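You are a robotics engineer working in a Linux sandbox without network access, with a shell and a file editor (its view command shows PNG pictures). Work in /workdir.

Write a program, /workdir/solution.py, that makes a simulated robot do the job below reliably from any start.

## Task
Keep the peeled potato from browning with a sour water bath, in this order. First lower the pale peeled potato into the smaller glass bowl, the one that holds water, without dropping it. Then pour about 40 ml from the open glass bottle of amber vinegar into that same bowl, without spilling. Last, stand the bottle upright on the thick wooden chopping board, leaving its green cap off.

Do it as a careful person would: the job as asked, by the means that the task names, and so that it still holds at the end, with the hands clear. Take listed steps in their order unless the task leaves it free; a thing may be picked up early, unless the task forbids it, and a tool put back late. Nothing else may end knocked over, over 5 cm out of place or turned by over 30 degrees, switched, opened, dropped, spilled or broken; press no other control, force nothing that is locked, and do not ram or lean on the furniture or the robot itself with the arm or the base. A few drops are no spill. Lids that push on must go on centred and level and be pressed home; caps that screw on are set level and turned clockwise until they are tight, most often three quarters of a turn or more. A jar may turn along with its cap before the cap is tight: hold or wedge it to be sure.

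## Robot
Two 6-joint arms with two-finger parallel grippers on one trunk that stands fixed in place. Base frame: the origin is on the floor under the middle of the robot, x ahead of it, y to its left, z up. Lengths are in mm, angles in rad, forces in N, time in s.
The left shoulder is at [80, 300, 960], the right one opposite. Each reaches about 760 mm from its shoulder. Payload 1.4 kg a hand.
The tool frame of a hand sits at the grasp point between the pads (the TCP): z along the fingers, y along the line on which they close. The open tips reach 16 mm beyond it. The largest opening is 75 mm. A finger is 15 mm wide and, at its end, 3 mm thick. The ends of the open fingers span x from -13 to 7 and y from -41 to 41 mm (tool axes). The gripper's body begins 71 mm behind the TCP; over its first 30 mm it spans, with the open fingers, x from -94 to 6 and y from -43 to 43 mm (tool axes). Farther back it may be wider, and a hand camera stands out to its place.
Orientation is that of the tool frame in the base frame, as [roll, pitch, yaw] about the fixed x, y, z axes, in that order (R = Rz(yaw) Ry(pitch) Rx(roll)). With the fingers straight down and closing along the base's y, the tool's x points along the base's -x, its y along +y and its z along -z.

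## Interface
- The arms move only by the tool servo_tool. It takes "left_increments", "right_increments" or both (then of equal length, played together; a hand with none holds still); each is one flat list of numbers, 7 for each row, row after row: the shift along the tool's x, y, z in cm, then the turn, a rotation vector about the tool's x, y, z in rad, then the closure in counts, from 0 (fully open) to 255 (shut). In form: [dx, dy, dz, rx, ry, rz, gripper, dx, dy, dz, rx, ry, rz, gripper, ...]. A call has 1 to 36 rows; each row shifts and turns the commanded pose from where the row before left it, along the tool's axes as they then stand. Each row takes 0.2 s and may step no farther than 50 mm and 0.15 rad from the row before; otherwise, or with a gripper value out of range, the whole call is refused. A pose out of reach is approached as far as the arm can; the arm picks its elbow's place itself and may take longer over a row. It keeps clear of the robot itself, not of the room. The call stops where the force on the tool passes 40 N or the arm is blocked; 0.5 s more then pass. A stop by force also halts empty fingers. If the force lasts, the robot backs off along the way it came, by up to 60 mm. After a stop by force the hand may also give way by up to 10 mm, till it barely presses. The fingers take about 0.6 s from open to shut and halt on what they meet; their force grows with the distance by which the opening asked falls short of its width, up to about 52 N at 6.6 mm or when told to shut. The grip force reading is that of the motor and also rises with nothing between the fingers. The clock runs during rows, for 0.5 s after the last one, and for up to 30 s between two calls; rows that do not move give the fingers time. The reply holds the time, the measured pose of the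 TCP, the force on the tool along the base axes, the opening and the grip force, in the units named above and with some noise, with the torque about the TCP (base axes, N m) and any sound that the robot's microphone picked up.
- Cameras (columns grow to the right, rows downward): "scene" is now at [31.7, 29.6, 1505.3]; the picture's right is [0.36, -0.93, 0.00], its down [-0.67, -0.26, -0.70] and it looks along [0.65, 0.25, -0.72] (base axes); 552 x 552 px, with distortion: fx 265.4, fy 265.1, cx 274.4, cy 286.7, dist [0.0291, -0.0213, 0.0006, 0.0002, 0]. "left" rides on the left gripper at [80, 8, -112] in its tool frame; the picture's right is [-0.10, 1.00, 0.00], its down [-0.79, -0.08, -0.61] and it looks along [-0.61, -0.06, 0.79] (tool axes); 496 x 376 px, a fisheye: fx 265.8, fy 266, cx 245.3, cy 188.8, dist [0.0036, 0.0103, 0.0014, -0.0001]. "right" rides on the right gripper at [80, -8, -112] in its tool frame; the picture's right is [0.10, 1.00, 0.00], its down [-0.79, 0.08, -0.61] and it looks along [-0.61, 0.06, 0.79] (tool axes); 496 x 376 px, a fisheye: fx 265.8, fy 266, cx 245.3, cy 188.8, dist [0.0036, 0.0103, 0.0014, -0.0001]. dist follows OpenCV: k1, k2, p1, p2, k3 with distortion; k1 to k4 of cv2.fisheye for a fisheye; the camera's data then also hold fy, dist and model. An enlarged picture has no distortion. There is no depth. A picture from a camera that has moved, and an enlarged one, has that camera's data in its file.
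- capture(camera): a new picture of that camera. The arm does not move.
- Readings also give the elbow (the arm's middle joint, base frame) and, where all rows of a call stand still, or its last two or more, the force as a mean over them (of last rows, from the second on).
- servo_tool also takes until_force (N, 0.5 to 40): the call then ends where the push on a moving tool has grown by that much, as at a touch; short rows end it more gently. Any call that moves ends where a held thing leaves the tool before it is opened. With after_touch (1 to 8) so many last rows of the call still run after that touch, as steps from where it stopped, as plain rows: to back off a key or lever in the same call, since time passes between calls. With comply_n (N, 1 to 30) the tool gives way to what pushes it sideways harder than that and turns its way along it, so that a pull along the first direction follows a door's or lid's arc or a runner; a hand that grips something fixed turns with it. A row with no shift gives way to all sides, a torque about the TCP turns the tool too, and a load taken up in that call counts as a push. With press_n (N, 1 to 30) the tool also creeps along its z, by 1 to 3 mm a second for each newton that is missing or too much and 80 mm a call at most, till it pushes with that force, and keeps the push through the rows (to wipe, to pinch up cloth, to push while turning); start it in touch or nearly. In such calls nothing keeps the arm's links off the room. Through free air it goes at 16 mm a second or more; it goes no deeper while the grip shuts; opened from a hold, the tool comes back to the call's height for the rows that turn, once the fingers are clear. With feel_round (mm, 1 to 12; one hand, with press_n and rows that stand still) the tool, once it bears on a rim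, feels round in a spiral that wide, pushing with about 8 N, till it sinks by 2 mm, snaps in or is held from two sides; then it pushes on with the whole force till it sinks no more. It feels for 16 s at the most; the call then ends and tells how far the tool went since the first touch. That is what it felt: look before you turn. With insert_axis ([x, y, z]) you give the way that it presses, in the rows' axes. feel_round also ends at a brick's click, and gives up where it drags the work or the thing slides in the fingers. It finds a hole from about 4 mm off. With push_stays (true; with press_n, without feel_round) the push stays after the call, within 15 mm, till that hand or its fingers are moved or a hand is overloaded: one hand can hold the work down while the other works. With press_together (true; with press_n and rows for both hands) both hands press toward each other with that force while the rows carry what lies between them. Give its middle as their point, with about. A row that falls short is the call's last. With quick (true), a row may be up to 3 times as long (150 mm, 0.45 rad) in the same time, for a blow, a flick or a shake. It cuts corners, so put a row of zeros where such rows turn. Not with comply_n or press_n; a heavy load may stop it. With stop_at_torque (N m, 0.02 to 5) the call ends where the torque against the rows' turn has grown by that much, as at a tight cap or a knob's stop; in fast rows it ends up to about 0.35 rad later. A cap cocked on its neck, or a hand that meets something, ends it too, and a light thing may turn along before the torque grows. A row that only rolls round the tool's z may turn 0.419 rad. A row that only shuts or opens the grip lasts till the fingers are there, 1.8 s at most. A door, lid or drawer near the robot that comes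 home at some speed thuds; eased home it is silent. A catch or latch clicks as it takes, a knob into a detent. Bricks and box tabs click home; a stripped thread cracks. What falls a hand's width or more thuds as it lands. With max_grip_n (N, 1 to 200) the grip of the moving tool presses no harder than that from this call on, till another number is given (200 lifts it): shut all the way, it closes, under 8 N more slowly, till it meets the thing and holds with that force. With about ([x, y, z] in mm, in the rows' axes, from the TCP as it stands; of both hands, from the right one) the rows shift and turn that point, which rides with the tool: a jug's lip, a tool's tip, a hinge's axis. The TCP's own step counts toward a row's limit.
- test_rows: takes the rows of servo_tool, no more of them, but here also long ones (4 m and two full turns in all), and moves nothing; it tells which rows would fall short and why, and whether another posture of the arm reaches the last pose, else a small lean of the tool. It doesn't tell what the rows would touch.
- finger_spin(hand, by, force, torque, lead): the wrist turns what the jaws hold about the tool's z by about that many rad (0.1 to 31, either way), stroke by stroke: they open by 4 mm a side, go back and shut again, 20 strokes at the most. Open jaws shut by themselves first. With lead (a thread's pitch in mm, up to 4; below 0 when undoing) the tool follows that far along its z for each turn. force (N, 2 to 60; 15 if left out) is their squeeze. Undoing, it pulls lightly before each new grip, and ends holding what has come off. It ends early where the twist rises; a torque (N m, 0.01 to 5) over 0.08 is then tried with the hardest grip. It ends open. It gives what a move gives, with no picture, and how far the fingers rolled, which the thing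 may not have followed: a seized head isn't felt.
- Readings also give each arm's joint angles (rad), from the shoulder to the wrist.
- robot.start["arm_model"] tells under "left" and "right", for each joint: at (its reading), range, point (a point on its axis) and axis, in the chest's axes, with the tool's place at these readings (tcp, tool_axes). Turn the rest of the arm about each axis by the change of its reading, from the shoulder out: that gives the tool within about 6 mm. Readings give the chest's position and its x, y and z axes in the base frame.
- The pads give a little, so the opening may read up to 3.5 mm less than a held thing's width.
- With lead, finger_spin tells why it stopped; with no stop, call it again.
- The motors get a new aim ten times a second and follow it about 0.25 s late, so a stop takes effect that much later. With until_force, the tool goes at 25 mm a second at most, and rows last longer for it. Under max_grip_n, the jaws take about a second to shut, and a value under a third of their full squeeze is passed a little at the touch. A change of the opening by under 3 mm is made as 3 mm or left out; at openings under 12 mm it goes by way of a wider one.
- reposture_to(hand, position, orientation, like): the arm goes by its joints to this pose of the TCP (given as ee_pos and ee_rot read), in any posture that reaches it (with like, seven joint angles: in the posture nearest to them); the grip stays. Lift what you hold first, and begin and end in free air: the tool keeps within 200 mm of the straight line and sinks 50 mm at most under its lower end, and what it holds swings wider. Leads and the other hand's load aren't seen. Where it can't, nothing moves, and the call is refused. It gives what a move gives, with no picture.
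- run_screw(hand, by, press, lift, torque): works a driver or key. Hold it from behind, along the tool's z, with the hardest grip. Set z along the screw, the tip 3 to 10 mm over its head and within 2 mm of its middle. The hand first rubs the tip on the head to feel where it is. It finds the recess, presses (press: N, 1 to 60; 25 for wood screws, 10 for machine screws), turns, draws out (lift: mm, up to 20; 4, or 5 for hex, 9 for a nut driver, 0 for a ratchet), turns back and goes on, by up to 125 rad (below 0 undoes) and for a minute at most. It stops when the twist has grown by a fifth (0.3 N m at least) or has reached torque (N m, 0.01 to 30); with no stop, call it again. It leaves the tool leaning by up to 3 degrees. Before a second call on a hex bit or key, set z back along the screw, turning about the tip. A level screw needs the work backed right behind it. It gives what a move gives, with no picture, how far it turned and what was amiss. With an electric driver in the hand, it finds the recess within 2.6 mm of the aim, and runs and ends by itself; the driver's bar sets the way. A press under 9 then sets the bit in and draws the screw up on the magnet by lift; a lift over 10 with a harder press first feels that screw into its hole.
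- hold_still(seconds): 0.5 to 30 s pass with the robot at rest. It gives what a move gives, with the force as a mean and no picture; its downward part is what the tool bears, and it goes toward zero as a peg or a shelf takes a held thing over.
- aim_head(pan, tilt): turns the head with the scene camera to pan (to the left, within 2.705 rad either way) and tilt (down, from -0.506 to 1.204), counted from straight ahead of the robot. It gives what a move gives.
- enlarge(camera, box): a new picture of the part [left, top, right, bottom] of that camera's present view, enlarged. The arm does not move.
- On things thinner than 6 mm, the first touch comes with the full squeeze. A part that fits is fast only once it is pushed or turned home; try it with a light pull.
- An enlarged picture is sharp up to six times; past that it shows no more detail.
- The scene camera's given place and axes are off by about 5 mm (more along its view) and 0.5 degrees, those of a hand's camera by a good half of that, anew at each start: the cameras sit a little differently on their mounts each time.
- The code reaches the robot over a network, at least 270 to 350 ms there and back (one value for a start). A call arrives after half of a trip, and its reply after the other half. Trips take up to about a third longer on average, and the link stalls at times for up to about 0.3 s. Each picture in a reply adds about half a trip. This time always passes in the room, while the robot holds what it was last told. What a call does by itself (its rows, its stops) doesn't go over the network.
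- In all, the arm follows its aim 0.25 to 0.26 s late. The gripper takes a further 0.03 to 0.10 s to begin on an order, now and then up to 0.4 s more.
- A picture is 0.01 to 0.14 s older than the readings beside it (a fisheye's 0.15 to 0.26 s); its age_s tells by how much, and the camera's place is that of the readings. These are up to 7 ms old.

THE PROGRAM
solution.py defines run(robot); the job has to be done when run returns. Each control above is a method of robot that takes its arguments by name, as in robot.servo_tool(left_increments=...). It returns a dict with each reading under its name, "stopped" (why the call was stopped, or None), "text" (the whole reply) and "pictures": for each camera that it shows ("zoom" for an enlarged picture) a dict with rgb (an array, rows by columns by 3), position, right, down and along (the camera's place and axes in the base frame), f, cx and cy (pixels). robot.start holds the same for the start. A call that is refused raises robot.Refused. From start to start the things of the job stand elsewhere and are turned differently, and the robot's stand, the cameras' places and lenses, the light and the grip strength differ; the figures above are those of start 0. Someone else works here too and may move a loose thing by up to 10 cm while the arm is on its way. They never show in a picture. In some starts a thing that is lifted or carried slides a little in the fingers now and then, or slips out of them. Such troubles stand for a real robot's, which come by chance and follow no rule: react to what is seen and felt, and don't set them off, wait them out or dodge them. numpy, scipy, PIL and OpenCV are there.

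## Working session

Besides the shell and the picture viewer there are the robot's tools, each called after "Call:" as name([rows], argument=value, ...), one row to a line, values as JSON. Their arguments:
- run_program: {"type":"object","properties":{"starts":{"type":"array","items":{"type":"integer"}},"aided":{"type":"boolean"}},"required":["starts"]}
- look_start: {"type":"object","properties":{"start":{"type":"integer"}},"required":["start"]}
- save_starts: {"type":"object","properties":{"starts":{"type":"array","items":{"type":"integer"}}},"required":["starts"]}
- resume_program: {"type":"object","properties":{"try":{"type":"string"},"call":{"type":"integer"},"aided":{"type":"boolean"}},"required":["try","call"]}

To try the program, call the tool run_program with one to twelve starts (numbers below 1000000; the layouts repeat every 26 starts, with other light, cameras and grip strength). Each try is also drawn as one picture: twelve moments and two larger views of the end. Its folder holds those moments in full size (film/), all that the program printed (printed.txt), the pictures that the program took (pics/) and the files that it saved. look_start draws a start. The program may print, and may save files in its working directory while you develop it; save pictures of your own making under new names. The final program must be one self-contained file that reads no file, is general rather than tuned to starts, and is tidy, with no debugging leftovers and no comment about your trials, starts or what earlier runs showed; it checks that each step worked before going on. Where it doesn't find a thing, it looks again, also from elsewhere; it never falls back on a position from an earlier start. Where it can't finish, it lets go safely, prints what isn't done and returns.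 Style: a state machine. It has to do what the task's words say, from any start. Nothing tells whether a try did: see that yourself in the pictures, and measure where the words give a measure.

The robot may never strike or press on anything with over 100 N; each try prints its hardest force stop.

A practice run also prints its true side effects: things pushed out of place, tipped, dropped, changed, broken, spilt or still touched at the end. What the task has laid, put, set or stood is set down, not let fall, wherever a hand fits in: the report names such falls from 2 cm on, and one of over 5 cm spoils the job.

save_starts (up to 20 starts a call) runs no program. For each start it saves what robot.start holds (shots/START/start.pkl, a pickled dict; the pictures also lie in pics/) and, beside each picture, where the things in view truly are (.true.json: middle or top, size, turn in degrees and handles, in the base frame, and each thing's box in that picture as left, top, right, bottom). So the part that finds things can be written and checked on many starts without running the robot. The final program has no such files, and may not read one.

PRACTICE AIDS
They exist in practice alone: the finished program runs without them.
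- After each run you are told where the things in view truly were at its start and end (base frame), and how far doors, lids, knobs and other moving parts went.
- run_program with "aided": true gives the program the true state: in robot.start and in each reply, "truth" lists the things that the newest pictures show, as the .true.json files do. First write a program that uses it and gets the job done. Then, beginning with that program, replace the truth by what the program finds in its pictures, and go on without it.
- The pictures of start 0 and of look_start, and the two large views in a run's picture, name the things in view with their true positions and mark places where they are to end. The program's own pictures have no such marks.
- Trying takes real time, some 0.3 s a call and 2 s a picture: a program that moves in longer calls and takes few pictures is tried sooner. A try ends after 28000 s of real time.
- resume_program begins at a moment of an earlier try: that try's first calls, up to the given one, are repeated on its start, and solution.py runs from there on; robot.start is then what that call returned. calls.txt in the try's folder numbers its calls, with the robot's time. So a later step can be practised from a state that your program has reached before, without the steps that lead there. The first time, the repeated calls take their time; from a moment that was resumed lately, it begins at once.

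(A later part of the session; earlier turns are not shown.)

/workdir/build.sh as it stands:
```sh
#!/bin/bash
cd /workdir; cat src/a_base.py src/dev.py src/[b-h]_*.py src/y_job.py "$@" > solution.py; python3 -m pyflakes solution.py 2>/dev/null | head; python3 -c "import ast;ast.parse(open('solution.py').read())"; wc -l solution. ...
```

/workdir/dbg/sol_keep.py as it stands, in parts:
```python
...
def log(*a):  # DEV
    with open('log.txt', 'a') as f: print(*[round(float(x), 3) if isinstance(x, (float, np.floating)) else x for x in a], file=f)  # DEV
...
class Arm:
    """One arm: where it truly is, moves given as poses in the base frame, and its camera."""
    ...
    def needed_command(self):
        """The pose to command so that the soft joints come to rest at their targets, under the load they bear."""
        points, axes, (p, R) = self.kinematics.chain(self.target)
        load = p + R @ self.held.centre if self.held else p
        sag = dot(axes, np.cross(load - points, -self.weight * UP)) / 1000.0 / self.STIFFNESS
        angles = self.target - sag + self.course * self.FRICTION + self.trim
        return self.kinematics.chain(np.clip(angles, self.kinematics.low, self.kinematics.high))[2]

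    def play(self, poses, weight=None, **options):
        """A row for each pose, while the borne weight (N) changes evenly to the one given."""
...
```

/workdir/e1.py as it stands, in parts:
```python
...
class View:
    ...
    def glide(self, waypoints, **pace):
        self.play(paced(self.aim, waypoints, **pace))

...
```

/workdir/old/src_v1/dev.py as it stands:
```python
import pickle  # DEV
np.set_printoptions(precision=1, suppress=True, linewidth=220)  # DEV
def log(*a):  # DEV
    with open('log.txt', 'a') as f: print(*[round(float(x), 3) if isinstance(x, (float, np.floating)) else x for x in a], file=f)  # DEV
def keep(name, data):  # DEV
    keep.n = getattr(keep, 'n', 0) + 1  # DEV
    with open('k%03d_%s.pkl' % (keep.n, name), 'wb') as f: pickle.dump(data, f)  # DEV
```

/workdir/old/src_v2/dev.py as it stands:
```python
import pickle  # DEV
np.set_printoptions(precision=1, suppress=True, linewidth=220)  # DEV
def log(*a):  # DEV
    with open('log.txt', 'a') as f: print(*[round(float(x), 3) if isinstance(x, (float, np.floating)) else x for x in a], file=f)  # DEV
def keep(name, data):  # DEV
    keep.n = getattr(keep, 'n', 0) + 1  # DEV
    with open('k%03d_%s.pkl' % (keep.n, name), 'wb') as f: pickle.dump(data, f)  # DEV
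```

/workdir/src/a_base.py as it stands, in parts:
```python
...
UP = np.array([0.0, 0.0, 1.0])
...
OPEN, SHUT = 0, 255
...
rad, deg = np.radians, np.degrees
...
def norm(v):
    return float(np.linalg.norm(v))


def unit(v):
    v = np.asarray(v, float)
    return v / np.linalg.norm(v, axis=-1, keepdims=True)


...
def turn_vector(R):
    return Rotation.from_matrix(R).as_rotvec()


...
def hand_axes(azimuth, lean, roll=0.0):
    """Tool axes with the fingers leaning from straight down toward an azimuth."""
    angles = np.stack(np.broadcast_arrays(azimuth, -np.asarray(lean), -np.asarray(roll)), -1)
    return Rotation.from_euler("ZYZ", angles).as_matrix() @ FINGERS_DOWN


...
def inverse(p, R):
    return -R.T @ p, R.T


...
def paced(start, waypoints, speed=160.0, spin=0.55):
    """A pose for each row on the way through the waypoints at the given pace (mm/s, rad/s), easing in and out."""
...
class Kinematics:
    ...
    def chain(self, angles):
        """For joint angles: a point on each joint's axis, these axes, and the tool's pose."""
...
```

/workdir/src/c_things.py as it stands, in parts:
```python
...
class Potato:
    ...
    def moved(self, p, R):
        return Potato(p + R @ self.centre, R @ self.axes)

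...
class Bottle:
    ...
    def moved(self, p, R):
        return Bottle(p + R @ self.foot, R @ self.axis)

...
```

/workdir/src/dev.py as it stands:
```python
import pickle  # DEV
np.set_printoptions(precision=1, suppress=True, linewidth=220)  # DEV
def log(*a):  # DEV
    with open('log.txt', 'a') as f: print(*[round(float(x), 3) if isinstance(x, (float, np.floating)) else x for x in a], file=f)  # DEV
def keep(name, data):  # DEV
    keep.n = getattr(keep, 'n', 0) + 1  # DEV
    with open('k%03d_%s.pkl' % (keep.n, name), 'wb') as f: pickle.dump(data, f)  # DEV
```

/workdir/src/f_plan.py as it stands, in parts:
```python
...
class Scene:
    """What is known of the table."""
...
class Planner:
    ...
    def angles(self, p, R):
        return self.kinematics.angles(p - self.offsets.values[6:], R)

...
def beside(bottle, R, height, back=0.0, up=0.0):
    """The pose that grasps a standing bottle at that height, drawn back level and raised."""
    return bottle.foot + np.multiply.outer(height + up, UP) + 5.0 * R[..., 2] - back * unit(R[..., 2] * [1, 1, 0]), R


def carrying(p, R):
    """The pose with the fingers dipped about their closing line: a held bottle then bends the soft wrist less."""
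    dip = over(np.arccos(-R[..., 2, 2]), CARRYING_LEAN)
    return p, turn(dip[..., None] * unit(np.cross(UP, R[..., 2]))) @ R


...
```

Call:
run_program(starts=[35,38,45,29,30,47])

```text
start 35: the program ran to its end; ended at 456 s after 206 calls; force stops 0; side effects: none; picture: runs/029_start35/film.png
truly, at the start (base frame, mm): peeled potato middle [544.0, 43.0, 983.0], turned -4.0 degrees; glass water bowl middle [590.0, 218.0, 1003.0], turned 90.0 degrees; vinegar bottle middle [728.0, -56.0, 1038.0], turned 121.0 degrees; chopping board middle [590.0, 228.0, 940.0], turned 90.0 degrees; woven placemat middle [609.0, -202.0, 921.0], its own corners [[849.0, -398.0, 921.0], [849.0, -8.0, 921.0], [369.0, -9.0, 921.0], [373.0, -394.0, 921.0]], 100% lying open; lid middle [649.0, -180.0, 929.0], turned 90.0 degrees; potato middle [575.0, 607.0, 997.0], turned 33.0 degrees; potato middle [602.0, 555.0, 1008.0], turned -175.0 degrees; potato middle [577.0, 670.0, 976.0], turned 84.0 degrees; saucepan lid middle [492.0, -652.0, 1035.0], turned -70.0 degrees; saucepan middle [520.0, -730.0, 969.0], turned -70.0 degrees; woven placemat middle [609.0, 664.0, 921.0], its own corners [[849.0, 469.0, 921.0], [849.0, 859.0, 921.0], [369.0, 859.0, 921.0], [369.0, 469.0, 921.0]], 100% lying open; large glass bowl middle [642.0, 634.0, 979.0], turned 90.0 degrees; potato middle [675.0, 566.0, 992.0], turned 46.0 degrees
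truly, at the end (base frame, mm): glass water bowl middle [590.0, 218.0, 1003.0], turned 90.0 degrees; vinegar bottle middle [418.0, -122.0, 1038.0], turned 112.0 degrees; chopping board middle [590.0, 228.0, 940.0], turned 90.0 degrees; saucepan lid middle [492.0, -652.0, 1035.0], turned -70.0 degrees; saucepan middle [520.0, -730.0, 969.0], turned -70.0 degrees; potato middle [575.0, 607.0, 997.0], turned 33.0 degrees; potato middle [602.0, 555.0, 1008.0], turned -175.0 degrees; potato middle [577.0, 670.0, 976.0], turned 84.0 degrees; woven placemat middle [609.0, 664.0, 921.0], its own corners [[849.0, 469.0, 921.0], [849.0, 859.0, 921.0], [369.0, 859.0, 921.0], [369.0, 469.0, 921.0]], 100% lying open; large glass bowl middle [642.0, 634.0, 979.0], turned 90.0 degrees; potato middle [675.0, 566.0, 992.0], turned 46.0 degrees; potato middle [653.0, 656.0, 1003.0], turned -178.0 degrees; potato middle [622.0, 723.0, 1022.0], turned -175.0 degrees; potato middle [648.0, 706.0, 976.0], turned -172.0 degrees
Setback: the left arm was stopped
Setback: the bowl is not to be seen
Setback: the bowl is not to be seen
Setback: the bowl is not to be seen
Setback: the left arm was stopped
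Setback: the bowl is not to be seen
Setback: the left arm was stopped
Setback: the bowl is not to be seen
Setback: the left arm was stopped
Setback: the bowl is not to be seen
Setback: the bowl is not to be seen
Setback: the bowl is not to be seen
Not done: pouring the vinegar; standing the bottle on the board (0 ml poured).

start 38: the program ran to its end; ended at 654 s after 262 calls; force stops 0; side effects: none; picture: runs/029_start38/film.png
truly, at the start (base frame, mm): peeled potato middle [551.0, 99.0, 983.0], turned 86.0 degrees; glass water bowl middle [590.0, 268.0, 1003.0], turned 90.0 degrees; vinegar bottle middle [572.0, -170.0, 1038.0], turned 71.0 degrees; chopping board middle [590.0, 278.0, 940.0], turned 90.0 degrees; woven placemat middle [609.0, -152.0, 921.0], its own corners [[849.0, -348.0, 921.0], [849.0, 43.0, 921.0], [369.0, 42.0, 921.0], [376.0, -342.0, 921.0]], 100% lying open; saucepan lid middle [492.0, -602.0, 1035.0], turned -70.0 degrees; saucepan middle [520.0, -680.0, 969.0], turned -70.0 degrees; lid middle [650.0, -130.0, 929.0], turned 90.0 degrees; potato middle [602.0, 605.0, 1008.0], turned -175.0 degrees; potato middle [575.0, 657.0, 997.0], turned 33.0 degrees; potato middle [577.0, 720.0, 976.0], turned 84.0 degrees
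truly, at the end (base frame, mm): glass water bowl middle [590.0, 268.0, 1003.0], turned 90.0 degrees; vinegar bottle middle [424.0, -102.0, 1038.0], turned 67.0 degrees; chopping board middle [591.0, 278.0, 940.0], turned 90.0 degrees; saucepan lid middle [492.0, -602.0, 1035.0], turned -70.0 degrees; saucepan middle [520.0, -680.0, 969.0], turned -70.0 degrees; potato middle [602.0, 605.0, 1008.0], turned -175.0 degrees; potato middle [575.0, 657.0, 997.0], turned 33.0 degrees; potato middle [577.0, 720.0, 976.0], turned 84.0 degrees; large glass bowl middle [642.0, 684.0, 979.0], turned 90.0 degrees; potato middle [675.0, 616.0, 992.0], turned 46.0 degrees; woven placemat middle [609.0, 714.0, 921.0], its own corners [[849.0, 519.0, 921.0], [849.0, 909.0, 921.0], [369.0, 909.0, 921.0], [369.0, 519.0, 921.0]], 100% lying open
Setback: the left arm was stopped
Setback: the left arm was stopped
Setback: the left arm was stopped
Setback: the bowl is not to be seen
Setback: the left arm was stopped
Setback: the bowl is not to be seen
Setback: the left arm was stopped
Setback: the bowl is not to be seen
Setback: the bowl is not to be seen
Setback: the left arm was stopped
Setback: the left arm was stopped
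Setback: the left arm was stopped
Not done: pouring the vinegar; standing the bottle on the board (0 ml poured).

start 45: the program ran to its end; ended at 280 s after 121 calls; force stops 0; side effects: none; picture: runs/029_start45/film.png
truly, at the start (base frame, mm): peeled potato middle [618.0, 74.0, 983.0], turned -172.0 degrees; glass water bowl middle [590.0, 218.0, 1003.0], turned 90.0 degrees; vinegar bottle middle [610.0, -109.0, 1038.0], turned 17.0 degrees; chopping board middle [590.0, 228.0, 940.0], turned 90.0 degrees; woven placemat middle [609.0, -202.0, 921.0], its own corners [[849.0, -398.0, 921.0], [849.0, -8.0, 921.0], [369.0, -8.0, 921.0], [372.0, -395.0, 921.0]], 100% lying open; lid middle [649.0, -180.0, 929.0], turned 90.0 degrees; potato middle [575.0, 607.0, 997.0], turned 33.0 degrees; potato middle [602.0, 555.0, 1008.0], turned -175.0 degrees; potato middle [577.0, 670.0, 976.0], turned 84.0 degrees; saucepan lid middle [492.0, -652.0, 1035.0], turned -70.0 degrees; saucepan middle [520.0, -730.0, 969.0], turned -70.0 degrees; woven placemat middle [609.0, 664.0, 921.0], its own corners [[849.0, 469.0, 921.0], [849.0, 859.0, 921.0], [369.0, 859.0, 921.0], [369.0, 469.0, 921.0]], 100% lying open; large glass bowl middle [642.0, 634.0, 979.0], turned 90.0 degrees
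truly, at the end (base frame, mm): glass water bowl middle [590.0, 218.0, 1003.0], turned 90.0 degrees; vinegar bottle middle [462.0, 362.0, 1076.0], turned 49.0 degrees; chopping board middle [590.0, 228.0, 940.0], turned 90.0 degrees; saucepan lid middle [492.0, -652.0, 1035.0], turned -70.0 degrees; saucepan middle [520.0, -730.0, 969.0], turned -70.0 degrees; potato middle [575.0, 607.0, 997.0], turned 33.0 degrees; potato middle [602.0, 555.0, 1008.0], turned -175.0 degrees; potato middle [577.0, 670.0, 976.0], turned 84.0 degrees; woven placemat middle [609.0, 664.0, 921.0], its own corners [[849.0, 469.0, 921.0], [849.0, 859.0, 921.0], [369.0, 859.0, 921.0], [369.0, 469.0, 921.0]], 100% lying open; large glass bowl middle [642.0, 634.0, 979.0], turned 90.0 degrees; potato middle [675.0, 566.0, 992.0], turned 46.0 degrees; potato middle [653.0, 656.0, 1003.0], turned -178.0 degrees; potato middle [622.0, 723.0, 1022.0], turned -175.0 degrees; potato middle [648.0, 706.0, 976.0], turned -172.0 degrees
Setback: the bowl is not to be seen
Setback: the bowl is not to be seen
Setback: the bowl is not to be seen
Done (38 ml poured).

start 29: the program ran to its end; ended at 742 s after 289 calls; force stops 0; side effects: none; picture: runs/029_start29/film.png
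truly, at the start (base frame, mm): peeled potato middle [523.0, 99.0, 983.0], turned -89.0 degrees; glass water bowl middle [540.0, 268.0, 1003.0], turned 90.0 degrees; vinegar bottle middle [676.0, -74.0, 1038.0], turned 145.0 degrees; chopping board middle [540.0, 278.0, 940.0], turned 90.0 degrees; saucepan lid middle [442.0, -602.0, 1035.0], turned -70.0 degrees; saucepan middle [470.0, -680.0, 969.0], turned -70.0 degrees; potato middle [552.0, 605.0, 1008.0], turned -175.0 degrees; potato middle [525.0, 657.0, 997.0], turned 33.0 degrees; potato middle [625.0, 616.0, 992.0], turned 46.0 degrees
truly, at the end (base frame, mm): glass water bowl middle [540.0, 268.0, 1003.0], turned 90.0 degrees; vinegar bottle middle [374.0, -159.0, 1038.0], turned 162.0 degrees; chopping board middle [541.0, 278.0, 940.0], turned 90.0 degrees; saucepan lid middle [442.0, -602.0, 1035.0], turned -70.0 degrees; saucepan middle [470.0, -680.0, 969.0], turned -70.0 degrees; potato middle [552.0, 605.0, 1008.0], turned -175.0 degrees; potato middle [525.0, 657.0, 997.0], turned 33.0 degrees; potato middle [527.0, 720.0, 976.0], turned 84.0 degrees; potato middle [625.0, 616.0, 992.0], turned 46.0 degrees; large glass bowl middle [592.0, 684.0, 979.0], turned 90.0 degrees; woven placemat middle [559.0, 714.0, 921.0], its own corners [[799.0, 519.0, 921.0], [799.0, 909.0, 921.0], [319.0, 909.0, 921.0], [319.0, 519.0, 921.0]], 100% lying open; potato middle [603.0, 706.0, 1003.0], turned -178.0 degrees; potato middle [572.0, 773.0, 1022.0], turned -175.0 degrees; potato middle [598.0, 756.0, 976.0], turned -172.0 degrees; potato middle [639.0, 689.0, 954.0], turned 95.0 degrees
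Setback: the left arm was stopped
Setback: the bowl is not to be seen
Setback: the left arm was stopped
Setback: the left arm was stopped
Setback: the left arm was stopped
Setback: the left arm was stopped
Setback: the left arm was stopped
Setback: the bowl is not to be seen
Setback: the left arm was stopped
Setback: the left arm was stopped
Setback: the left arm was stopped
Setback: the left arm was stopped
The hands could not be cleared: the right arm fell short
Not done: pouring the vinegar; standing the bottle on the board (0 ml poured).

start 30: the program ran to its end; ended at 291 s after 137 calls; force stops 0; side effects: none; picture: runs/029_start30/film.png
truly, at the start (base frame, mm): peeled potato middle [528.0, 54.0, 983.0], turned 22.0 degrees; glass water bowl middle [590.0, 218.0, 1003.0], turned 90.0 degrees; vinegar bottle middle [734.0, -92.0, 1038.0], turned 39.0 degrees; chopping board middle [590.0, 228.0, 940.0], turned 90.0 degrees; woven placemat middle [609.0, -202.0, 921.0], its own corners [[849.0, -398.0, 921.0], [849.0, -8.0, 921.0], [369.0, -9.0, 921.0], [371.0, -394.0, 921.0]], 100% lying open; lid middle [650.0, -180.0, 929.0], turned 90.0 degrees; potato middle [575.0, 607.0, 997.0], turned 33.0 degrees; potato middle [602.0, 555.0, 1008.0], turned -175.0 degrees; potato middle [577.0, 670.0, 976.0], turned 84.0 degrees; saucepan lid middle [492.0, -652.0, 1035.0], turned -70.0 degrees; saucepan middle [520.0, -730.0, 969.0], turned -70.0 degrees; woven placemat middle [609.0, 664.0, 921.0], its own corners [[849.0, 469.0, 921.0], [849.0, 859.0, 921.0], [369.0, 859.0, 921.0], [369.0, 469.0, 921.0]], 100% lying open; large glass bowl middle [642.0, 634.0, 979.0], turned 90.0 degrees
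truly, at the end (base frame, mm): glass water bowl middle [590.0, 218.0, 1003.0], turned 90.0 degrees; vinegar bottle middle [444.0, 366.0, 1076.0], turned 102.0 degrees; chopping board middle [591.0, 228.0, 940.0], turned 90.0 degrees; saucepan lid middle [492.0, -652.0, 1035.0], turned -70.0 degrees; saucepan middle [520.0, -730.0, 969.0], turned -70.0 degrees; potato middle [575.0, 607.0, 997.0], turned 33.0 degrees; potato middle [602.0, 555.0, 1008.0], turned -175.0 degrees; potato middle [577.0, 670.0, 976.0], turned 84.0 degrees; woven placemat middle [609.0, 664.0, 921.0], its own corners [[849.0, 469.0, 921.0], [849.0, 859.0, 921.0], [369.0, 859.0, 921.0], [369.0, 469.0, 921.0]], 100% lying open; large glass bowl middle [642.0, 634.0, 979.0], turned 90.0 degrees; potato middle [675.0, 566.0, 992.0], turned 46.0 degrees; potato middle [653.0, 656.0, 1003.0], turned -178.0 degrees; potato middle [622.0, 723.0, 1022.0], turned -175.0 degrees
Setback: the bowl is not to be seen
Setback: the bowl is not to be seen
Done (38 ml poured).

start 47: the program ran to its end; ended at 532 s after 237 calls; force stops 0; side effects: none; picture: runs/029_start47/film.png
truly, at the start (base frame, mm): peeled potato middle [405.0, 120.0, 983.0], turned -81.0 degrees; glass water bowl middle [590.0, 218.0, 1003.0], turned 90.0 degrees; vinegar bottle middle [585.0, -80.0, 1038.0], turned 85.0 degrees; chopping board middle [590.0, 228.0, 940.0], turned 90.0 degrees; woven placemat middle [609.0, -203.0, 921.0], its own corners [[849.0, -398.0, 921.0], [849.0, -8.0, 921.0], [369.0, -8.0, 921.0], [372.0, -397.0, 921.0]], 100% lying open; lid middle [650.0, -180.0, 929.0], turned 90.0 degrees; potato middle [575.0, 607.0, 997.0], turned 33.0 degrees; potato middle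 [602.0, 555.0, 1008.0], turned -175.0 degrees; potato middle [577.0, 670.0, 976.0], turned 84.0 degrees; saucepan lid middle [492.0, -652.0, 1035.0], turned -70.0 degrees; saucepan middle [520.0, -730.0, 969.0], turned -70.0 degrees; woven placemat middle [609.0, 664.0, 921.0], its own corners [[849.0, 469.0, 921.0], [849.0, 859.0, 921.0], [369.0, 859.0, 921.0], [369.0, 469.0, 921.0]], 100% lying open; large glass bowl middle [642.0, 634.0, 979.0], turned 90.0 degrees
truly, at the end (base frame, mm): glass water bowl middle [590.0, 218.0, 1003.0], turned 90.0 degrees; vinegar bottle middle [430.0, 352.0, 1076.0], turned 72.0 degrees; chopping board middle [591.0, 228.0, 940.0], turned 90.0 degrees; saucepan lid middle [492.0, -652.0, 1035.0], turned -70.0 degrees; saucepan middle [520.0, -730.0, 969.0], turned -70.0 degrees; potato middle [575.0, 607.0, 997.0], turned 33.0 degrees; potato middle [602.0, 555.0, 1008.0], turned -175.0 degrees; potato middle [577.0, 670.0, 976.0], turned 84.0 degrees; woven placemat middle [609.0, 664.0, 921.0], its own corners [[849.0, 469.0, 921.0], [849.0, 859.0, 921.0], [369.0, 859.0, 921.0], [369.0, 469.0, 921.0]], 100% lying open; large glass bowl middle [642.0, 634.0, 979.0], turned 90.0 degrees; potato middle [653.0, 656.0, 1003.0], turned -178.0 degrees; potato middle [675.0, 566.0, 992.0], turned 46.0 degrees; potato middle [622.0, 723.0, 1022.0], turned -175.0 degrees; potato middle [648.0, 706.0, 976.0], turned -172.0 degrees
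Setback: the bowl is not to be seen
Setback: the bowl is not to be seen
Setback: the bowl is not to be seen
Setback: the bowl is not to be seen
Setback: the bowl is not to be seen
Setback: the bowl is not to be seen
Setback: the bowl is not to be seen
Setback: the bowl is not to be seen
Setback: the bowl is not to be seen
Setback: the bowl is not to be seen
Done (44 ml poured).
```

```bash
cd /workdir && for s in 35 38 29; do echo == $s; grep -E 'STATE|SETBACK|move|stopped|borne|grip|^bowl' runs/029_start$s/log.txt | sed 's/time_s.*stops so far//' | cut -c1-135 | grep -B5 -m3 SETBACK; done
```

```text
== 35
  move l 2 [ 386.6  -83.3 1008.7] err [-0.5  1.3 -0.3] [ 0.   0.1 -0.2] w 74.5 t 139.9 lead 5 0.01
  move l 8 [ 425.9 -129.8 1011.2] err [-0.1  0.2  2.1] [-0.2 -0.2 -0.3] w 74.5 t 143.6 lead 5 0.01
  move l 7 [ 425.6 -130.3 1011.2] err [-0.4 -0.3  2.2] [-0.3 -0.3 -0.3] w 63.3 t 146.6 lead 5 0.02
grip 63.3 59.6
: 1 | stopped in row 8 (left hand): the arm was blocked; the commanded pose is now the measured one stopped in row 8 (left hand): the a
SETBACK the left arm was stopped
STATE recover
  move l 13 [ 364.6  -59.5 1127.2] err [ 0.2 -1.8 -1.8] [-0.2  0.4  0.1] w 63.3 t 154.2 lead 49 0.17
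STATE approach_bowl
bowl [596.4 224.4] 0.231 0.107
bowl [599.1 332.2] 0.384 0.019
SETBACK the bowl is not to be seen
--
  move l 8 [ 431.  -113.5 1013.9] err [ 2.  -0.5  4.9] [-0.4 -0.8  0.1] w 63.3 t 205.0 lead 68 0.20
  move l 15 [ 367.3  -44.5 1127. ] err [ 1.7 -2.3 -1.9] [-0.3  0.1 -0.1] w 63.3 t 208.9 lead 50 0.17
STATE approach_bowl
bowl [594.3 217.6] 0.0 0.0
bowl [599.3 331.9] 0.301 0.0
SETBACK the bowl is not to be seen
== 38
  move r 32 [ 487.8  178.1 1132.2] err [-0.4  0.1  0.8] [-0.3  0.3  0.1] w 74.9 t 170.6 lead 4 0.01
STATE measure
STATE sip
bowl [596.  269.7] 0.871 0.784
: 1 | stopped in row 22 (left hand): the arm was blocked; the commanded pose is now the measured one stopped in row 22 (left hand): the
SETBACK the left arm was stopped
--
  move r 32 [ 489.4  173.8 1133.4] err [ 0.9 -3.9  1.6] [-0.3  0.7 -0.4] w 74.9 t 202.7 lead 8 0.02
STATE measure
STATE sip
bowl [595.9 269.9] 0.873 0.788
: 2 | stopped in row 22 (left hand): the arm was blocked; the commanded pose is now the measured one stopped in row 22 (left hand): the
SETBACK the left arm was stopped
--
  move l 2 [ 385.5  -55.3 1009.1] err [0.4 0.9 0.1] [ 0.1 -0.2 -0. ] w 74.9 t 268.9 lead 5 0.01
  move l 8 [ 427.2 -101.  1010.3] err [ 0.8 -1.6  1.3] [-0.1 -0.2 -0.3] w 74.9 t 272.6 lead 3 0.01
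  move l 7 [ 428.4 -100.2 1010.4] err [ 2.  -0.8  1.4] [ 0.  -0.4 -0. ] w 64.0 t 275.7 lead 4 0.01
grip 64.0 57.8
: 3 | stopped in row 8 (left hand): the arm was blocked; the commanded pose is now the measured one stopped in row 8 (left hand): the a
SETBACK the left arm was stopped
== 29
  move l 2 [ 345.6  -31.8 1010.1] err [ 1.3 -0.1  1.1] [-0.2 -0.2  0. ] w 75.0 t 189.0 lead 3 0.00
  move l 9 [ 385.7  -77.3 1009.5] err [ 0.4 -0.7  0.5] [-0.5 -0.5  0.2] w 75.0 t 192.8 lead 3 0.01
  move l 7 [ 387.   -76.9 1009.9] err [ 1.7 -0.3  0.8] [-0.1 -0.6  0.3] w 63.8 t 196.2 lead 3 0.01
grip 63.8 49.4
: 1 | stopped in row 8 (left hand): the arm was blocked; the commanded pose is now the measured one stopped in row 8 (left hand): the a
SETBACK the left arm was stopped
STATE recover
  move l 14 [ 324.7   -7.  1128.4] err [ 1.5 -2.3 -0.6] [-0.1  0.1  0.2] w 63.8 t 204.0 lead 44 0.16
STATE approach_bowl
bowl [546.5 267.9] 0.0 0.0
bowl [473.6 386.2] 0.259 0.0
SETBACK the bowl is not to be seen
--
  move l 8 [ 352.1 -114.2 1007.9] err [ 0.6  1.1 -1.1] [ 0.4 -0.   0.3] w 74.8 t 244.7 lead 3 0.01
  move l 9 [ 387.7 -163.4 1009.7] err [0.1 0.2 0.7] [-0.3 -0.1 -0. ] w 74.8 t 248.5 lead 4 0.01
  move l 7 [ 388.9 -163.2 1009.5] err [1.3 0.4 0.5] [ 0.1 -0.3 -0.1] w 63.6 t 251.5 lead 4 0.01
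grip 63.6 49.8
: 2 | stopped in row 8 (left hand): the arm was blocked; the commanded pose is now the measured one stopped in row 8 (left hand): the a
SETBACK the left arm was stopped
```

```bash
cd /workdir && for s in 47 30; do echo == $s; grep -E 'STATE|SETBACK|^bowl|MEASURE|SIP|POURED' runs/029_start$s/log.txt | cut -c1-135 | head -50; done
```

```text
== 47
STATE clear_view
STATE survey
bowl [603.2 219.6] 0.851 0.129
STATE choose_step
STATE pick_potato
STATE lower_potato
bowl [603.  218.6] 0.978 0.77
STATE survey
bowl [599.7 219.2] 0.849 0.13
STATE choose_step
STATE pick_bottle
STATE approach_bowl
bowl [594.7 215.4] 0.02 0.01
bowl [604.9 336.6] 0.39 0.024
SETBACK the bowl is not to be seen
STATE recover
STATE approach_bowl
bowl [594.8 215.7] 0.017 0.009
bowl [604.6 334.4] 0.375 0.024
SETBACK the bowl is not to be seen
STATE recover
STATE clear_hands
STATE survey
bowl [599.7 219.2] 0.848 0.13
STATE choose_step
STATE pick_bottle
STATE approach_bowl
bowl [596.7 216.2] 0.0 0.0
bowl [604.3 332.7] 0.353 0.0
SETBACK the bowl is not to be seen
STATE recover
STATE approach_bowl
bowl [596.7 216.2] 0.0 0.0
bowl [604.3 332.6] 0.36 0.0
SETBACK the bowl is not to be seen
STATE recover
STATE clear_hands
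STATE survey
bowl [601.9 220. ] 0.844 0.127
STATE choose_step
STATE pick_bottle
STATE approach_bowl
bowl [598.9 217. ] 0.0 0.0
bowl [603.8 336.4] 0.376 0.003
SETBACK the bowl is not to be seen
STATE recover
STATE approach_bowl
bowl [598.9 217. ] 0.0 0.0
bowl [604.1 336.6] 0.37 0.003
SETBACK the bowl is not to be seen
== 30
STATE clear_view
STATE survey
bowl [589.  222.1] 0.904 0.152
STATE choose_step
STATE pick_potato
STATE lower_potato
bowl [589.5 222.1] 0.984 0.889
STATE survey
bowl [588.9 221.3] 0.897 0.153
STATE choose_step
STATE relay_bottle
STATE survey
bowl [589.  221.4] 0.897 0.154
STATE choose_step
STATE pick_bottle
STATE approach_bowl
bowl [587.5 224.5] 0.35 0.275
bowl [589.5 335.7] 0.476 0.031
SETBACK the bowl is not to be seen
STATE recover
STATE approach_bowl
bowl [587.5 224.5] 0.351 0.273
bowl [589.5 335.7] 0.471 0.031
SETBACK the bowl is not to be seen
STATE recover
STATE clear_hands
STATE survey
bowl [588.9 221.3] 0.894 0.154
bowl [588.9 220.9] 0.907 0.152
STATE choose_step
STATE pick_bottle
STATE approach_bowl
bowl [591.4 219.9] 0.768 0.681
STATE measure
MEASURE slid [0.1 0.1 0.1] [ 0. -0. -0.] 0.804 0.653 tilt 40.104 level 135.672 0.325 V 358.582
POURED 0.0 tilt error 0.0
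STATE sip
bowl [588.7 222. ] 0.904 0.825
SIP want 9.0 tilt 81.175 reached 81.516 81.516 for 1.5 lip [-0.2 15.5 99.9]
STATE measure
MEASURE slid [-0.2 -0.  -0.2] [-0.  0.  0.] 0.799 0.645 tilt 40.511 level 129.826 0.515 V 344.061
POURED 14.521 tilt error 1.181
STATE sip
bowl [589.  221.2] 0.886 0.819
SIP want 17.485 tilt 81.346 reached 81.578 81.578 for 3.2 lip [-0.2 15.6 99.7]
STATE measure
MEASURE slid [-0.2 -0.   0.8] [ 0. -0. -0.] 0.8 0.667 tilt 40.506 level 120.667 0.53 V 320.161
POURED 38.421 tilt error 1.642
STATE leave_bowl
bowl [588.9 221.3] 0.928 0.862
```

```bash
cd /workdir && cat > t32.py <<'EOF'
from t11 import *
np.set_printoptions(precision=3,suppress=True,linewidth=220)
AR={1:Arm(Rb,'left',None),-1:Arm(Rb,'right',None)}
for run in sorted(glob.glob('runs/029_*')):
    J=np.loadtxt(run+'/joints.txt'); lines=[l for l in open(run+'/log.txt') if l.startswith(('  move','grip','SETBACK'))]
    i=-1
    for n,l in enumerate(lines):
        if l.startswith('  move'): i+=1
        if l.startswith('grip') and float(l.split()[1])>60:
            r=J[i]; A=AR[int(r[0])]; A.target=r[3:9]; A.course=r[21:27]; A.trim=r[27:33]; A.weight=6.7
            b=Bottle([0,0,0.]); A.held=b.moved(*inverse(*beside(b,hand_axes(0.,rad(67)),90.)))
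            c=A.needed_command(); q=r[9:15]; p,R=A.kinematics.chain(q)[2]
            ok=not lines[n+1].startswith('SETBACK')
            print(run[5:],int(r[0]),'ok ' if ok else 'BLK','d %.0f a %.3f'%(norm(c[0]-p),norm(turn_vector(R.T@c[1]))),(A.kinematics.angles(*c)-q)[1:4],'course',A.course[1:4],lines[n+1].split('lead')[1].strip() if ok else '')
EOF
python3 t32.py
```

```text
029_start29 -1 ok  d 78 a 0.212 [-0.036 -0.056 -0.119] course [ 1. -1.  1.] 73 0.20
029_start29 1 BLK d 73 a 0.222 [-0.026 -0.054 -0.141] course [ 0.999 -1.    -0.524] 
029_start29 1 BLK d 72 a 0.211 [-0.032 -0.05  -0.129] course [ 0.999 -0.999  1.   ] 
029_start29 1 ok  d 71 a 0.208 [-0.032 -0.049 -0.127] course [ 1. -1.  1.] 67 0.20
029_start29 1 BLK d 74 a 0.224 [-0.026 -0.056 -0.142] course [ 1.    -1.    -0.488] 
029_start29 1 BLK d 72 a 0.208 [-0.029 -0.056 -0.124] course [ 1. -1.  1.] 
029_start29 1 ok  d 73 a 0.214 [-0.033 -0.05  -0.13 ] course [ 1. -1.  1.] 69 0.20
029_start30 -1 ok  d 88 a 0.231 [-0.04  -0.058 -0.133] course [ 1. -1.  1.] 83 0.22
029_start30 1 ok  d 71 a 0.206 [-0.026 -0.058 -0.122] course [ 1. -1.  1.] 67 0.20
029_start30 1 ok  d 71 a 0.202 [-0.028 -0.06  -0.114] course [ 1. -1.  1.] 67 0.20
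029_start35 -1 ok  d 86 a 0.230 [-0.037 -0.054 -0.138] course [ 1. -1.  1.] 80 0.22
029_start35 1 BLK d 71 a 0.206 [-0.026 -0.058 -0.122] course [ 0.998 -0.998  1.   ] 
029_start35 1 ok  d 72 a 0.212 [-0.03  -0.051 -0.13 ] course [ 0.998 -0.999  1.   ] 68 0.20
029_start35 1 BLK d 73 a 0.211 [-0.029 -0.057 -0.125] course [ 0.999 -1.     1.   ] 
029_start35 1 BLK d 71 a 0.211 [-0.029 -0.051 -0.131] course [ 1. -1.  1.] 
029_start35 1 BLK d 71 a 0.205 [-0.028 -0.055 -0.122] course [ 1. -1.  1.] 
029_start35 1 ok  d 72 a 0.207 [-0.034 -0.052 -0.122] course [ 1. -1.  1.] 68 0.20
029_start38 1 ok  d 83 a 0.224 [-0.028 -0.068 -0.128] course [ 1.    -0.999  1.   ] 78 0.22
029_start38 1 BLK d 70 a 0.211 [-0.033 -0.044 -0.133] course [ 1. -1.  1.] 
029_start38 1 BLK d 71 a 0.214 [-0.03  -0.046 -0.138] course [ 1. -1.  1.] 
029_start38 1 BLK d 71 a 0.211 [-0.032 -0.046 -0.133] course [ 1. -1.  1.] 
029_start38 1 ok  d 72 a 0.208 [-0.031 -0.053 -0.124] course [ 1. -1.  1.] 67 0.20
029_start38 1 BLK d 71 a 0.205 [-0.03  -0.054 -0.122] course [ 1. -1.  1.] 
029_start45 1 ok  d 82 a 0.222 [-0.042 -0.046 -0.135] course [ 1. -1.  1.] 76 0.21
029_start45 1 ok  d 71 a 0.202 [-0.026 -0.06  -0.117] course [ 1. -1.  1.] 67 0.20
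029_start47 1 ok  d 73 a 0.209 [-0.046 -0.031 -0.133] course [ 1. -1.  1.] 69 0.20
029_start47 1 ok  d 68 a 0.203 [-0.029 -0.047 -0.128] course [ 1. -1.  1.] 64 0.19
029_start47 1 ok  d 69 a 0.204 [-0.027 -0.053 -0.124] course [ 1. -1.  1.] 65 0.20
029_start47 1 ok  d 68 a 0.198 [-0.027 -0.055 -0.115] course [ 1. -1.  1.] 65 0.19
029_start47 1 ok  d 68 a 0.205 [-0.028 -0.047 -0.13 ] course [ 1. -1.  1.] 65 0.20
029_start47 1 ok  d 66 a 0.203 [-0.028 -0.042 -0.133] course [ 1. -1.  1.] 63 0.19
```

```bash
cd /workdir && grep -n -B3 -A3 'reposture' runs/029_start35/calls.txt | head -14; grep -E '  move|SETBACK' runs/029_start35/log.txt | grep -n -m1 SETBACK; cat > src/x5.py <<'EOF'

def run(robot):
    robot.start['pictures']=robot.capture(camera='left')['pictures']
    A=Arm(robot,'left',Scene()); K=A.kinematics
    J=np.loadtxt('/workdir/runs/029_start35/joints.txt'); r=J[np.argmin(np.abs(J[:,9:15]-K.angles(*A.reading)).sum(1)[:NMAX]+1e-6*-np.arange(len(J))[:NMAX])]
    A.grip=SHUT; A.target=r[3:9].copy(); A.course=r[21:27].copy(); A.trim=r[27:33].copy(); A.command=K.chain(r[15:21])[2]
    b=Bottle([0,0,0.]); A.held=b.moved(*inverse(*beside(b,hand_axes(0.,rad(67)),90.)))
    np.set_printoptions(precision=3,suppress=True,linewidth=220)
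    def step(tag,f):
        p0,R0=A.reading
        try: f(); ok=True
        except Setback: ok=False
        p,R=A.reading; c=A.command; o=A.reply
        log('X',tag,'OK ' if ok else 'BLOCKED',p.round(),'d %.0f a %.3f'%(norm(c[0]-p),norm(turn_vector(R.T@c[1]))),'c-q',(K.angles(*c)-K.angles(p,R))[1:5],'moved %.1f %.3f'%(norm(p-p0),norm(turn_vector(R.T@R0))),'F',o['left_contact_force'],'t',o['time_s'])
        return ok
    p,R=A.aim; back=-unit(R[:,2]*[1,1,0]); az=math.atan2(R[1,2],R[0,2])
    hi=p+130*UP+40*back
    lift=paced((p,R),[(p+25*UP+11*back,R),(p+60*UP+35*back,R),carrying(hi,R)],60.,0.3)
    step('lift',lambda:A.play([(p,R)]*8+lift,list(np.linspace(0,6.7,8))+[6.7]*len(lift)))
    for lean in range(52,90,4):
        g=(hi,hand_axes(az,rad(lean)))
        if not step('lean %d'%lean,lambda:A.glide([g],speed=60.,spin=.3)): step('  back',lambda:A.glide([carrying(hi,R)],speed=60.)); continue
        if not step('  hold',lambda:A.play([g]*6)): step('  back',lambda:A.glide([carrying(hi,R)],speed=60.))
NMAX=40
EOF
```

```text
68-68 143.9 s capture
69-69 146.6 s servo_tool
70-70 149.6 s servo_tool
71:71 150.7 s reposture_to
72-72 154.2 s servo_tool
73-73 154.6 s enlarge
74-74 157.9 s servo_tool
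--
119-119 256.9 s capture
120-120 259.6 s servo_tool
121-121 262.7 s servo_tool
122:122 263.9 s reposture_to
123-123 267.4 s servo_tool
124-124 267.8 s enlarge
38:SETBACK the left arm was stopped
```

```bash
cd /workdir && sed -i 's/^NMAX=40/NMAX=37/' src/x5.py && ./build.sh src/x5.py
```

```text
1813 solution.py
```

Call:
resume_program(try="029_start35", call=69)

```text
start 35: the program ran to its end; ended at 225 s after 31 calls; force stops 0; side effects: vinegar tipped; vinegar is still touched; picture: runs/030_start35/film.png
truly, at the start (base frame, mm): peeled potato middle [544.0, 43.0, 983.0], turned -4.0 degrees; glass water bowl middle [590.0, 218.0, 1003.0], turned 90.0 degrees; vinegar bottle middle [728.0, -56.0, 1038.0], turned 121.0 degrees; chopping board middle [590.0, 228.0, 940.0], turned 90.0 degrees; woven placemat middle [609.0, -202.0, 921.0], its own corners [[849.0, -398.0, 921.0], [849.0, -8.0, 921.0], [369.0, -9.0, 921.0], [373.0, -394.0, 921.0]], 100% lying open; lid middle [649.0, -180.0, 929.0], turned 90.0 degrees; potato middle [575.0, 607.0, 997.0], turned 33.0 degrees; potato middle [602.0, 555.0, 1008.0], turned -175.0 degrees; potato middle [577.0, 670.0, 976.0], turned 84.0 degrees; saucepan lid middle [492.0, -652.0, 1035.0], turned -70.0 degrees; saucepan middle [520.0, -730.0, 969.0], turned -70.0 degrees; woven placemat middle [609.0, 664.0, 921.0], its own corners [[849.0, 469.0, 921.0], [849.0, 859.0, 921.0], [369.0, 859.0, 921.0], [369.0, 469.0, 921.0]], 100% lying open; large glass bowl middle [642.0, 634.0, 979.0], turned 90.0 degrees; potato middle [675.0, 566.0, 992.0], turned 46.0 degrees
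truly, at the end (base frame, mm): glass water bowl middle [590.0, 218.0, 1003.0], turned 90.0 degrees; vinegar bottle middle [386.0, -93.0, 1051.0], turned 106.0 degrees; chopping board middle [590.0, 228.0, 940.0], turned 90.0 degrees; woven placemat middle [609.0, -202.0, 921.0], its own corners [[849.0, -398.0, 921.0], [849.0, -8.0, 921.0], [369.0, -8.0, 921.0], [371.0, -395.0, 921.0]], 100% lying open; saucepan lid middle [492.0, -652.0, 1035.0], turned -70.0 degrees; lid middle [649.0, -180.0, 929.0], turned 90.0 degrees; saucepan middle [520.0, -730.0, 969.0], turned -70.0 degrees
```

```bash
cd /workdir && grep '^X' runs/030_start35/log.txt | cut -c1-200
```

```text
X lift OK  [ 379. -102. 1053.] d 45 a 0.143 c-q [-0.086  0.02  -0.076  0.01 ] moved 53.7 0.714 F [-1.3, 1.6, -7.1] t 153.3
X lean 52 OK  [ 391. -115. 1117.] d 42 a 0.150 c-q [-0.099  0.098 -0.149  0.007] moved 66.0 0.233 F [5.1, -5.5, -2.5] t 155.7
X   hold OK  [ 391. -116. 1116.] d 43 a 0.150 c-q [-0.065  0.025 -0.11   0.006] moved 0.8 0.000 F [2.4, -3.5, -4.5] t 157.8
X lean 56 OK  [ 387. -112. 1169.] d 58 a 0.196 c-q [-0.058 -0.009 -0.129  0.   ] moved 52.8 0.199 F [7.0, -8.2, 2.9] t 159.7
X   hold OK  [ 387. -112. 1167.] d 60 a 0.201 c-q [-0.059 -0.012 -0.13   0.001] moved 1.8 0.005 F [5.6, -8.7, 1.6] t 161.8
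X lean 60 BLOCKED [ 378. -104. 1119.] d 53 a 0.172 c-q [-0.042 -0.035 -0.096  0.   ] moved 49.1 0.091 F [-1.3, 2.3, -9.3] t 165.1
X   back OK  [ 378. -102. 1058.] d 41 a 0.126 c-q [-0.015 -0.105 -0.006  0.003] moved 61.3 0.317 F [4.7, -6.4, -3.4] t 167.5
X lean 64 OK  [ 389. -112. 1169.] d 65 a 0.214 c-q [-0.066  0.    -0.149  0.001] moved 112.3 0.549 F [5.5, -6.0, -1.0] t 170.2
X   hold BLOCKED [ 379. -100. 1113.] d 55 a 0.183 c-q [-0.041 -0.032 -0.11   0.003] moved 58.4 0.185 F [0.9, -2.4, -6.1] t 173.9
X   back OK  [ 380. -102. 1072.] d 27 a 0.090 c-q [-0.027 -0.029 -0.034  0.002] moved 40.8 0.329 F [0.4, 0.8, -7.1] t 176.4
X lean 68 BLOCKED [ 380. -101. 1111.] d 59 a 0.191 c-q [-0.041 -0.035 -0.116  0.002] moved 38.5 0.388 F [0.1, -0.2, -5.8] t 180.9
X   back OK  [ 380. -104. 1075.] d 24 a 0.074 c-q [-0.014 -0.049 -0.011  0.003] moved 35.9 0.373 F [1.0, -1.0, -5.8] t 183.5
X lean 72 BLOCKED [ 378. -100. 1103.] d 63 a 0.200 c-q [-0.04  -0.037 -0.122  0.003] moved 28.5 0.427 F [-1.2, 1.9, -7.3] t 188.7
X   back OK  [ 379. -102. 1083.] d 17 a 0.062 c-q [-0.003 -0.036 -0.022  0.003] moved 20.2 0.416 F [0.3, -0.1, -5.2] t 191.4
X lean 76 BLOCKED [ 379. -100. 1099.] d 65 a 0.205 c-q [-0.041 -0.036 -0.128 -0.   ] moved 15.9 0.470 F [-0.1, 1.4, -7.6] t 196.5
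X   back OK  [ 381. -104. 1063.] d 36 a 0.102 c-q [-0.014 -0.094  0.006 -0.001] moved 36.3 0.510 F [3.5, -4.7, -4.5] t 199.2
X lean 80 BLOCKED [ 380. -101. 1096.] d 68 a 0.213 c-q [-0.041 -0.036 -0.136  0.001] moved 33.8 0.571 F [1.6, -1.8, -5.5] t 204.5
X   back OK  [ 380. -103. 1058.] d 41 a 0.118 c-q [-0.014 -0.111  0.007  0.007] moved 38.6 0.587 F [7.4, -11.1, -3.2] t 207.3
X lean 84 BLOCKED [ 380. -102. 1091.] d 70 a 0.218 c-q [-0.041 -0.038 -0.139  0.004] moved 33.3 0.647 F [-1.3, 0.7, -8.0] t 212.8
X   back OK  [ 380. -104. 1077.] d 22 a 0.069 c-q [-0.01  -0.049 -0.01   0.004] moved 14.1 0.598 F [-1.1, 0.5, -7.0] t 215.7
X lean 88 BLOCKED [ 382. -104. 1091.] d 75 a 0.229 c-q [-0.042 -0.04  -0.147  0.001] moved 13.7 0.660 F [-0.3, -0.7, -7.6] t 221.5
X   back OK  [ 379. -102. 1070.] d 29 a 0.092 c-q [ 0.003 -0.098  0.003  0.003] moved 21.3 0.683 F [4.9, -5.4, -2.5] t 224.4
```

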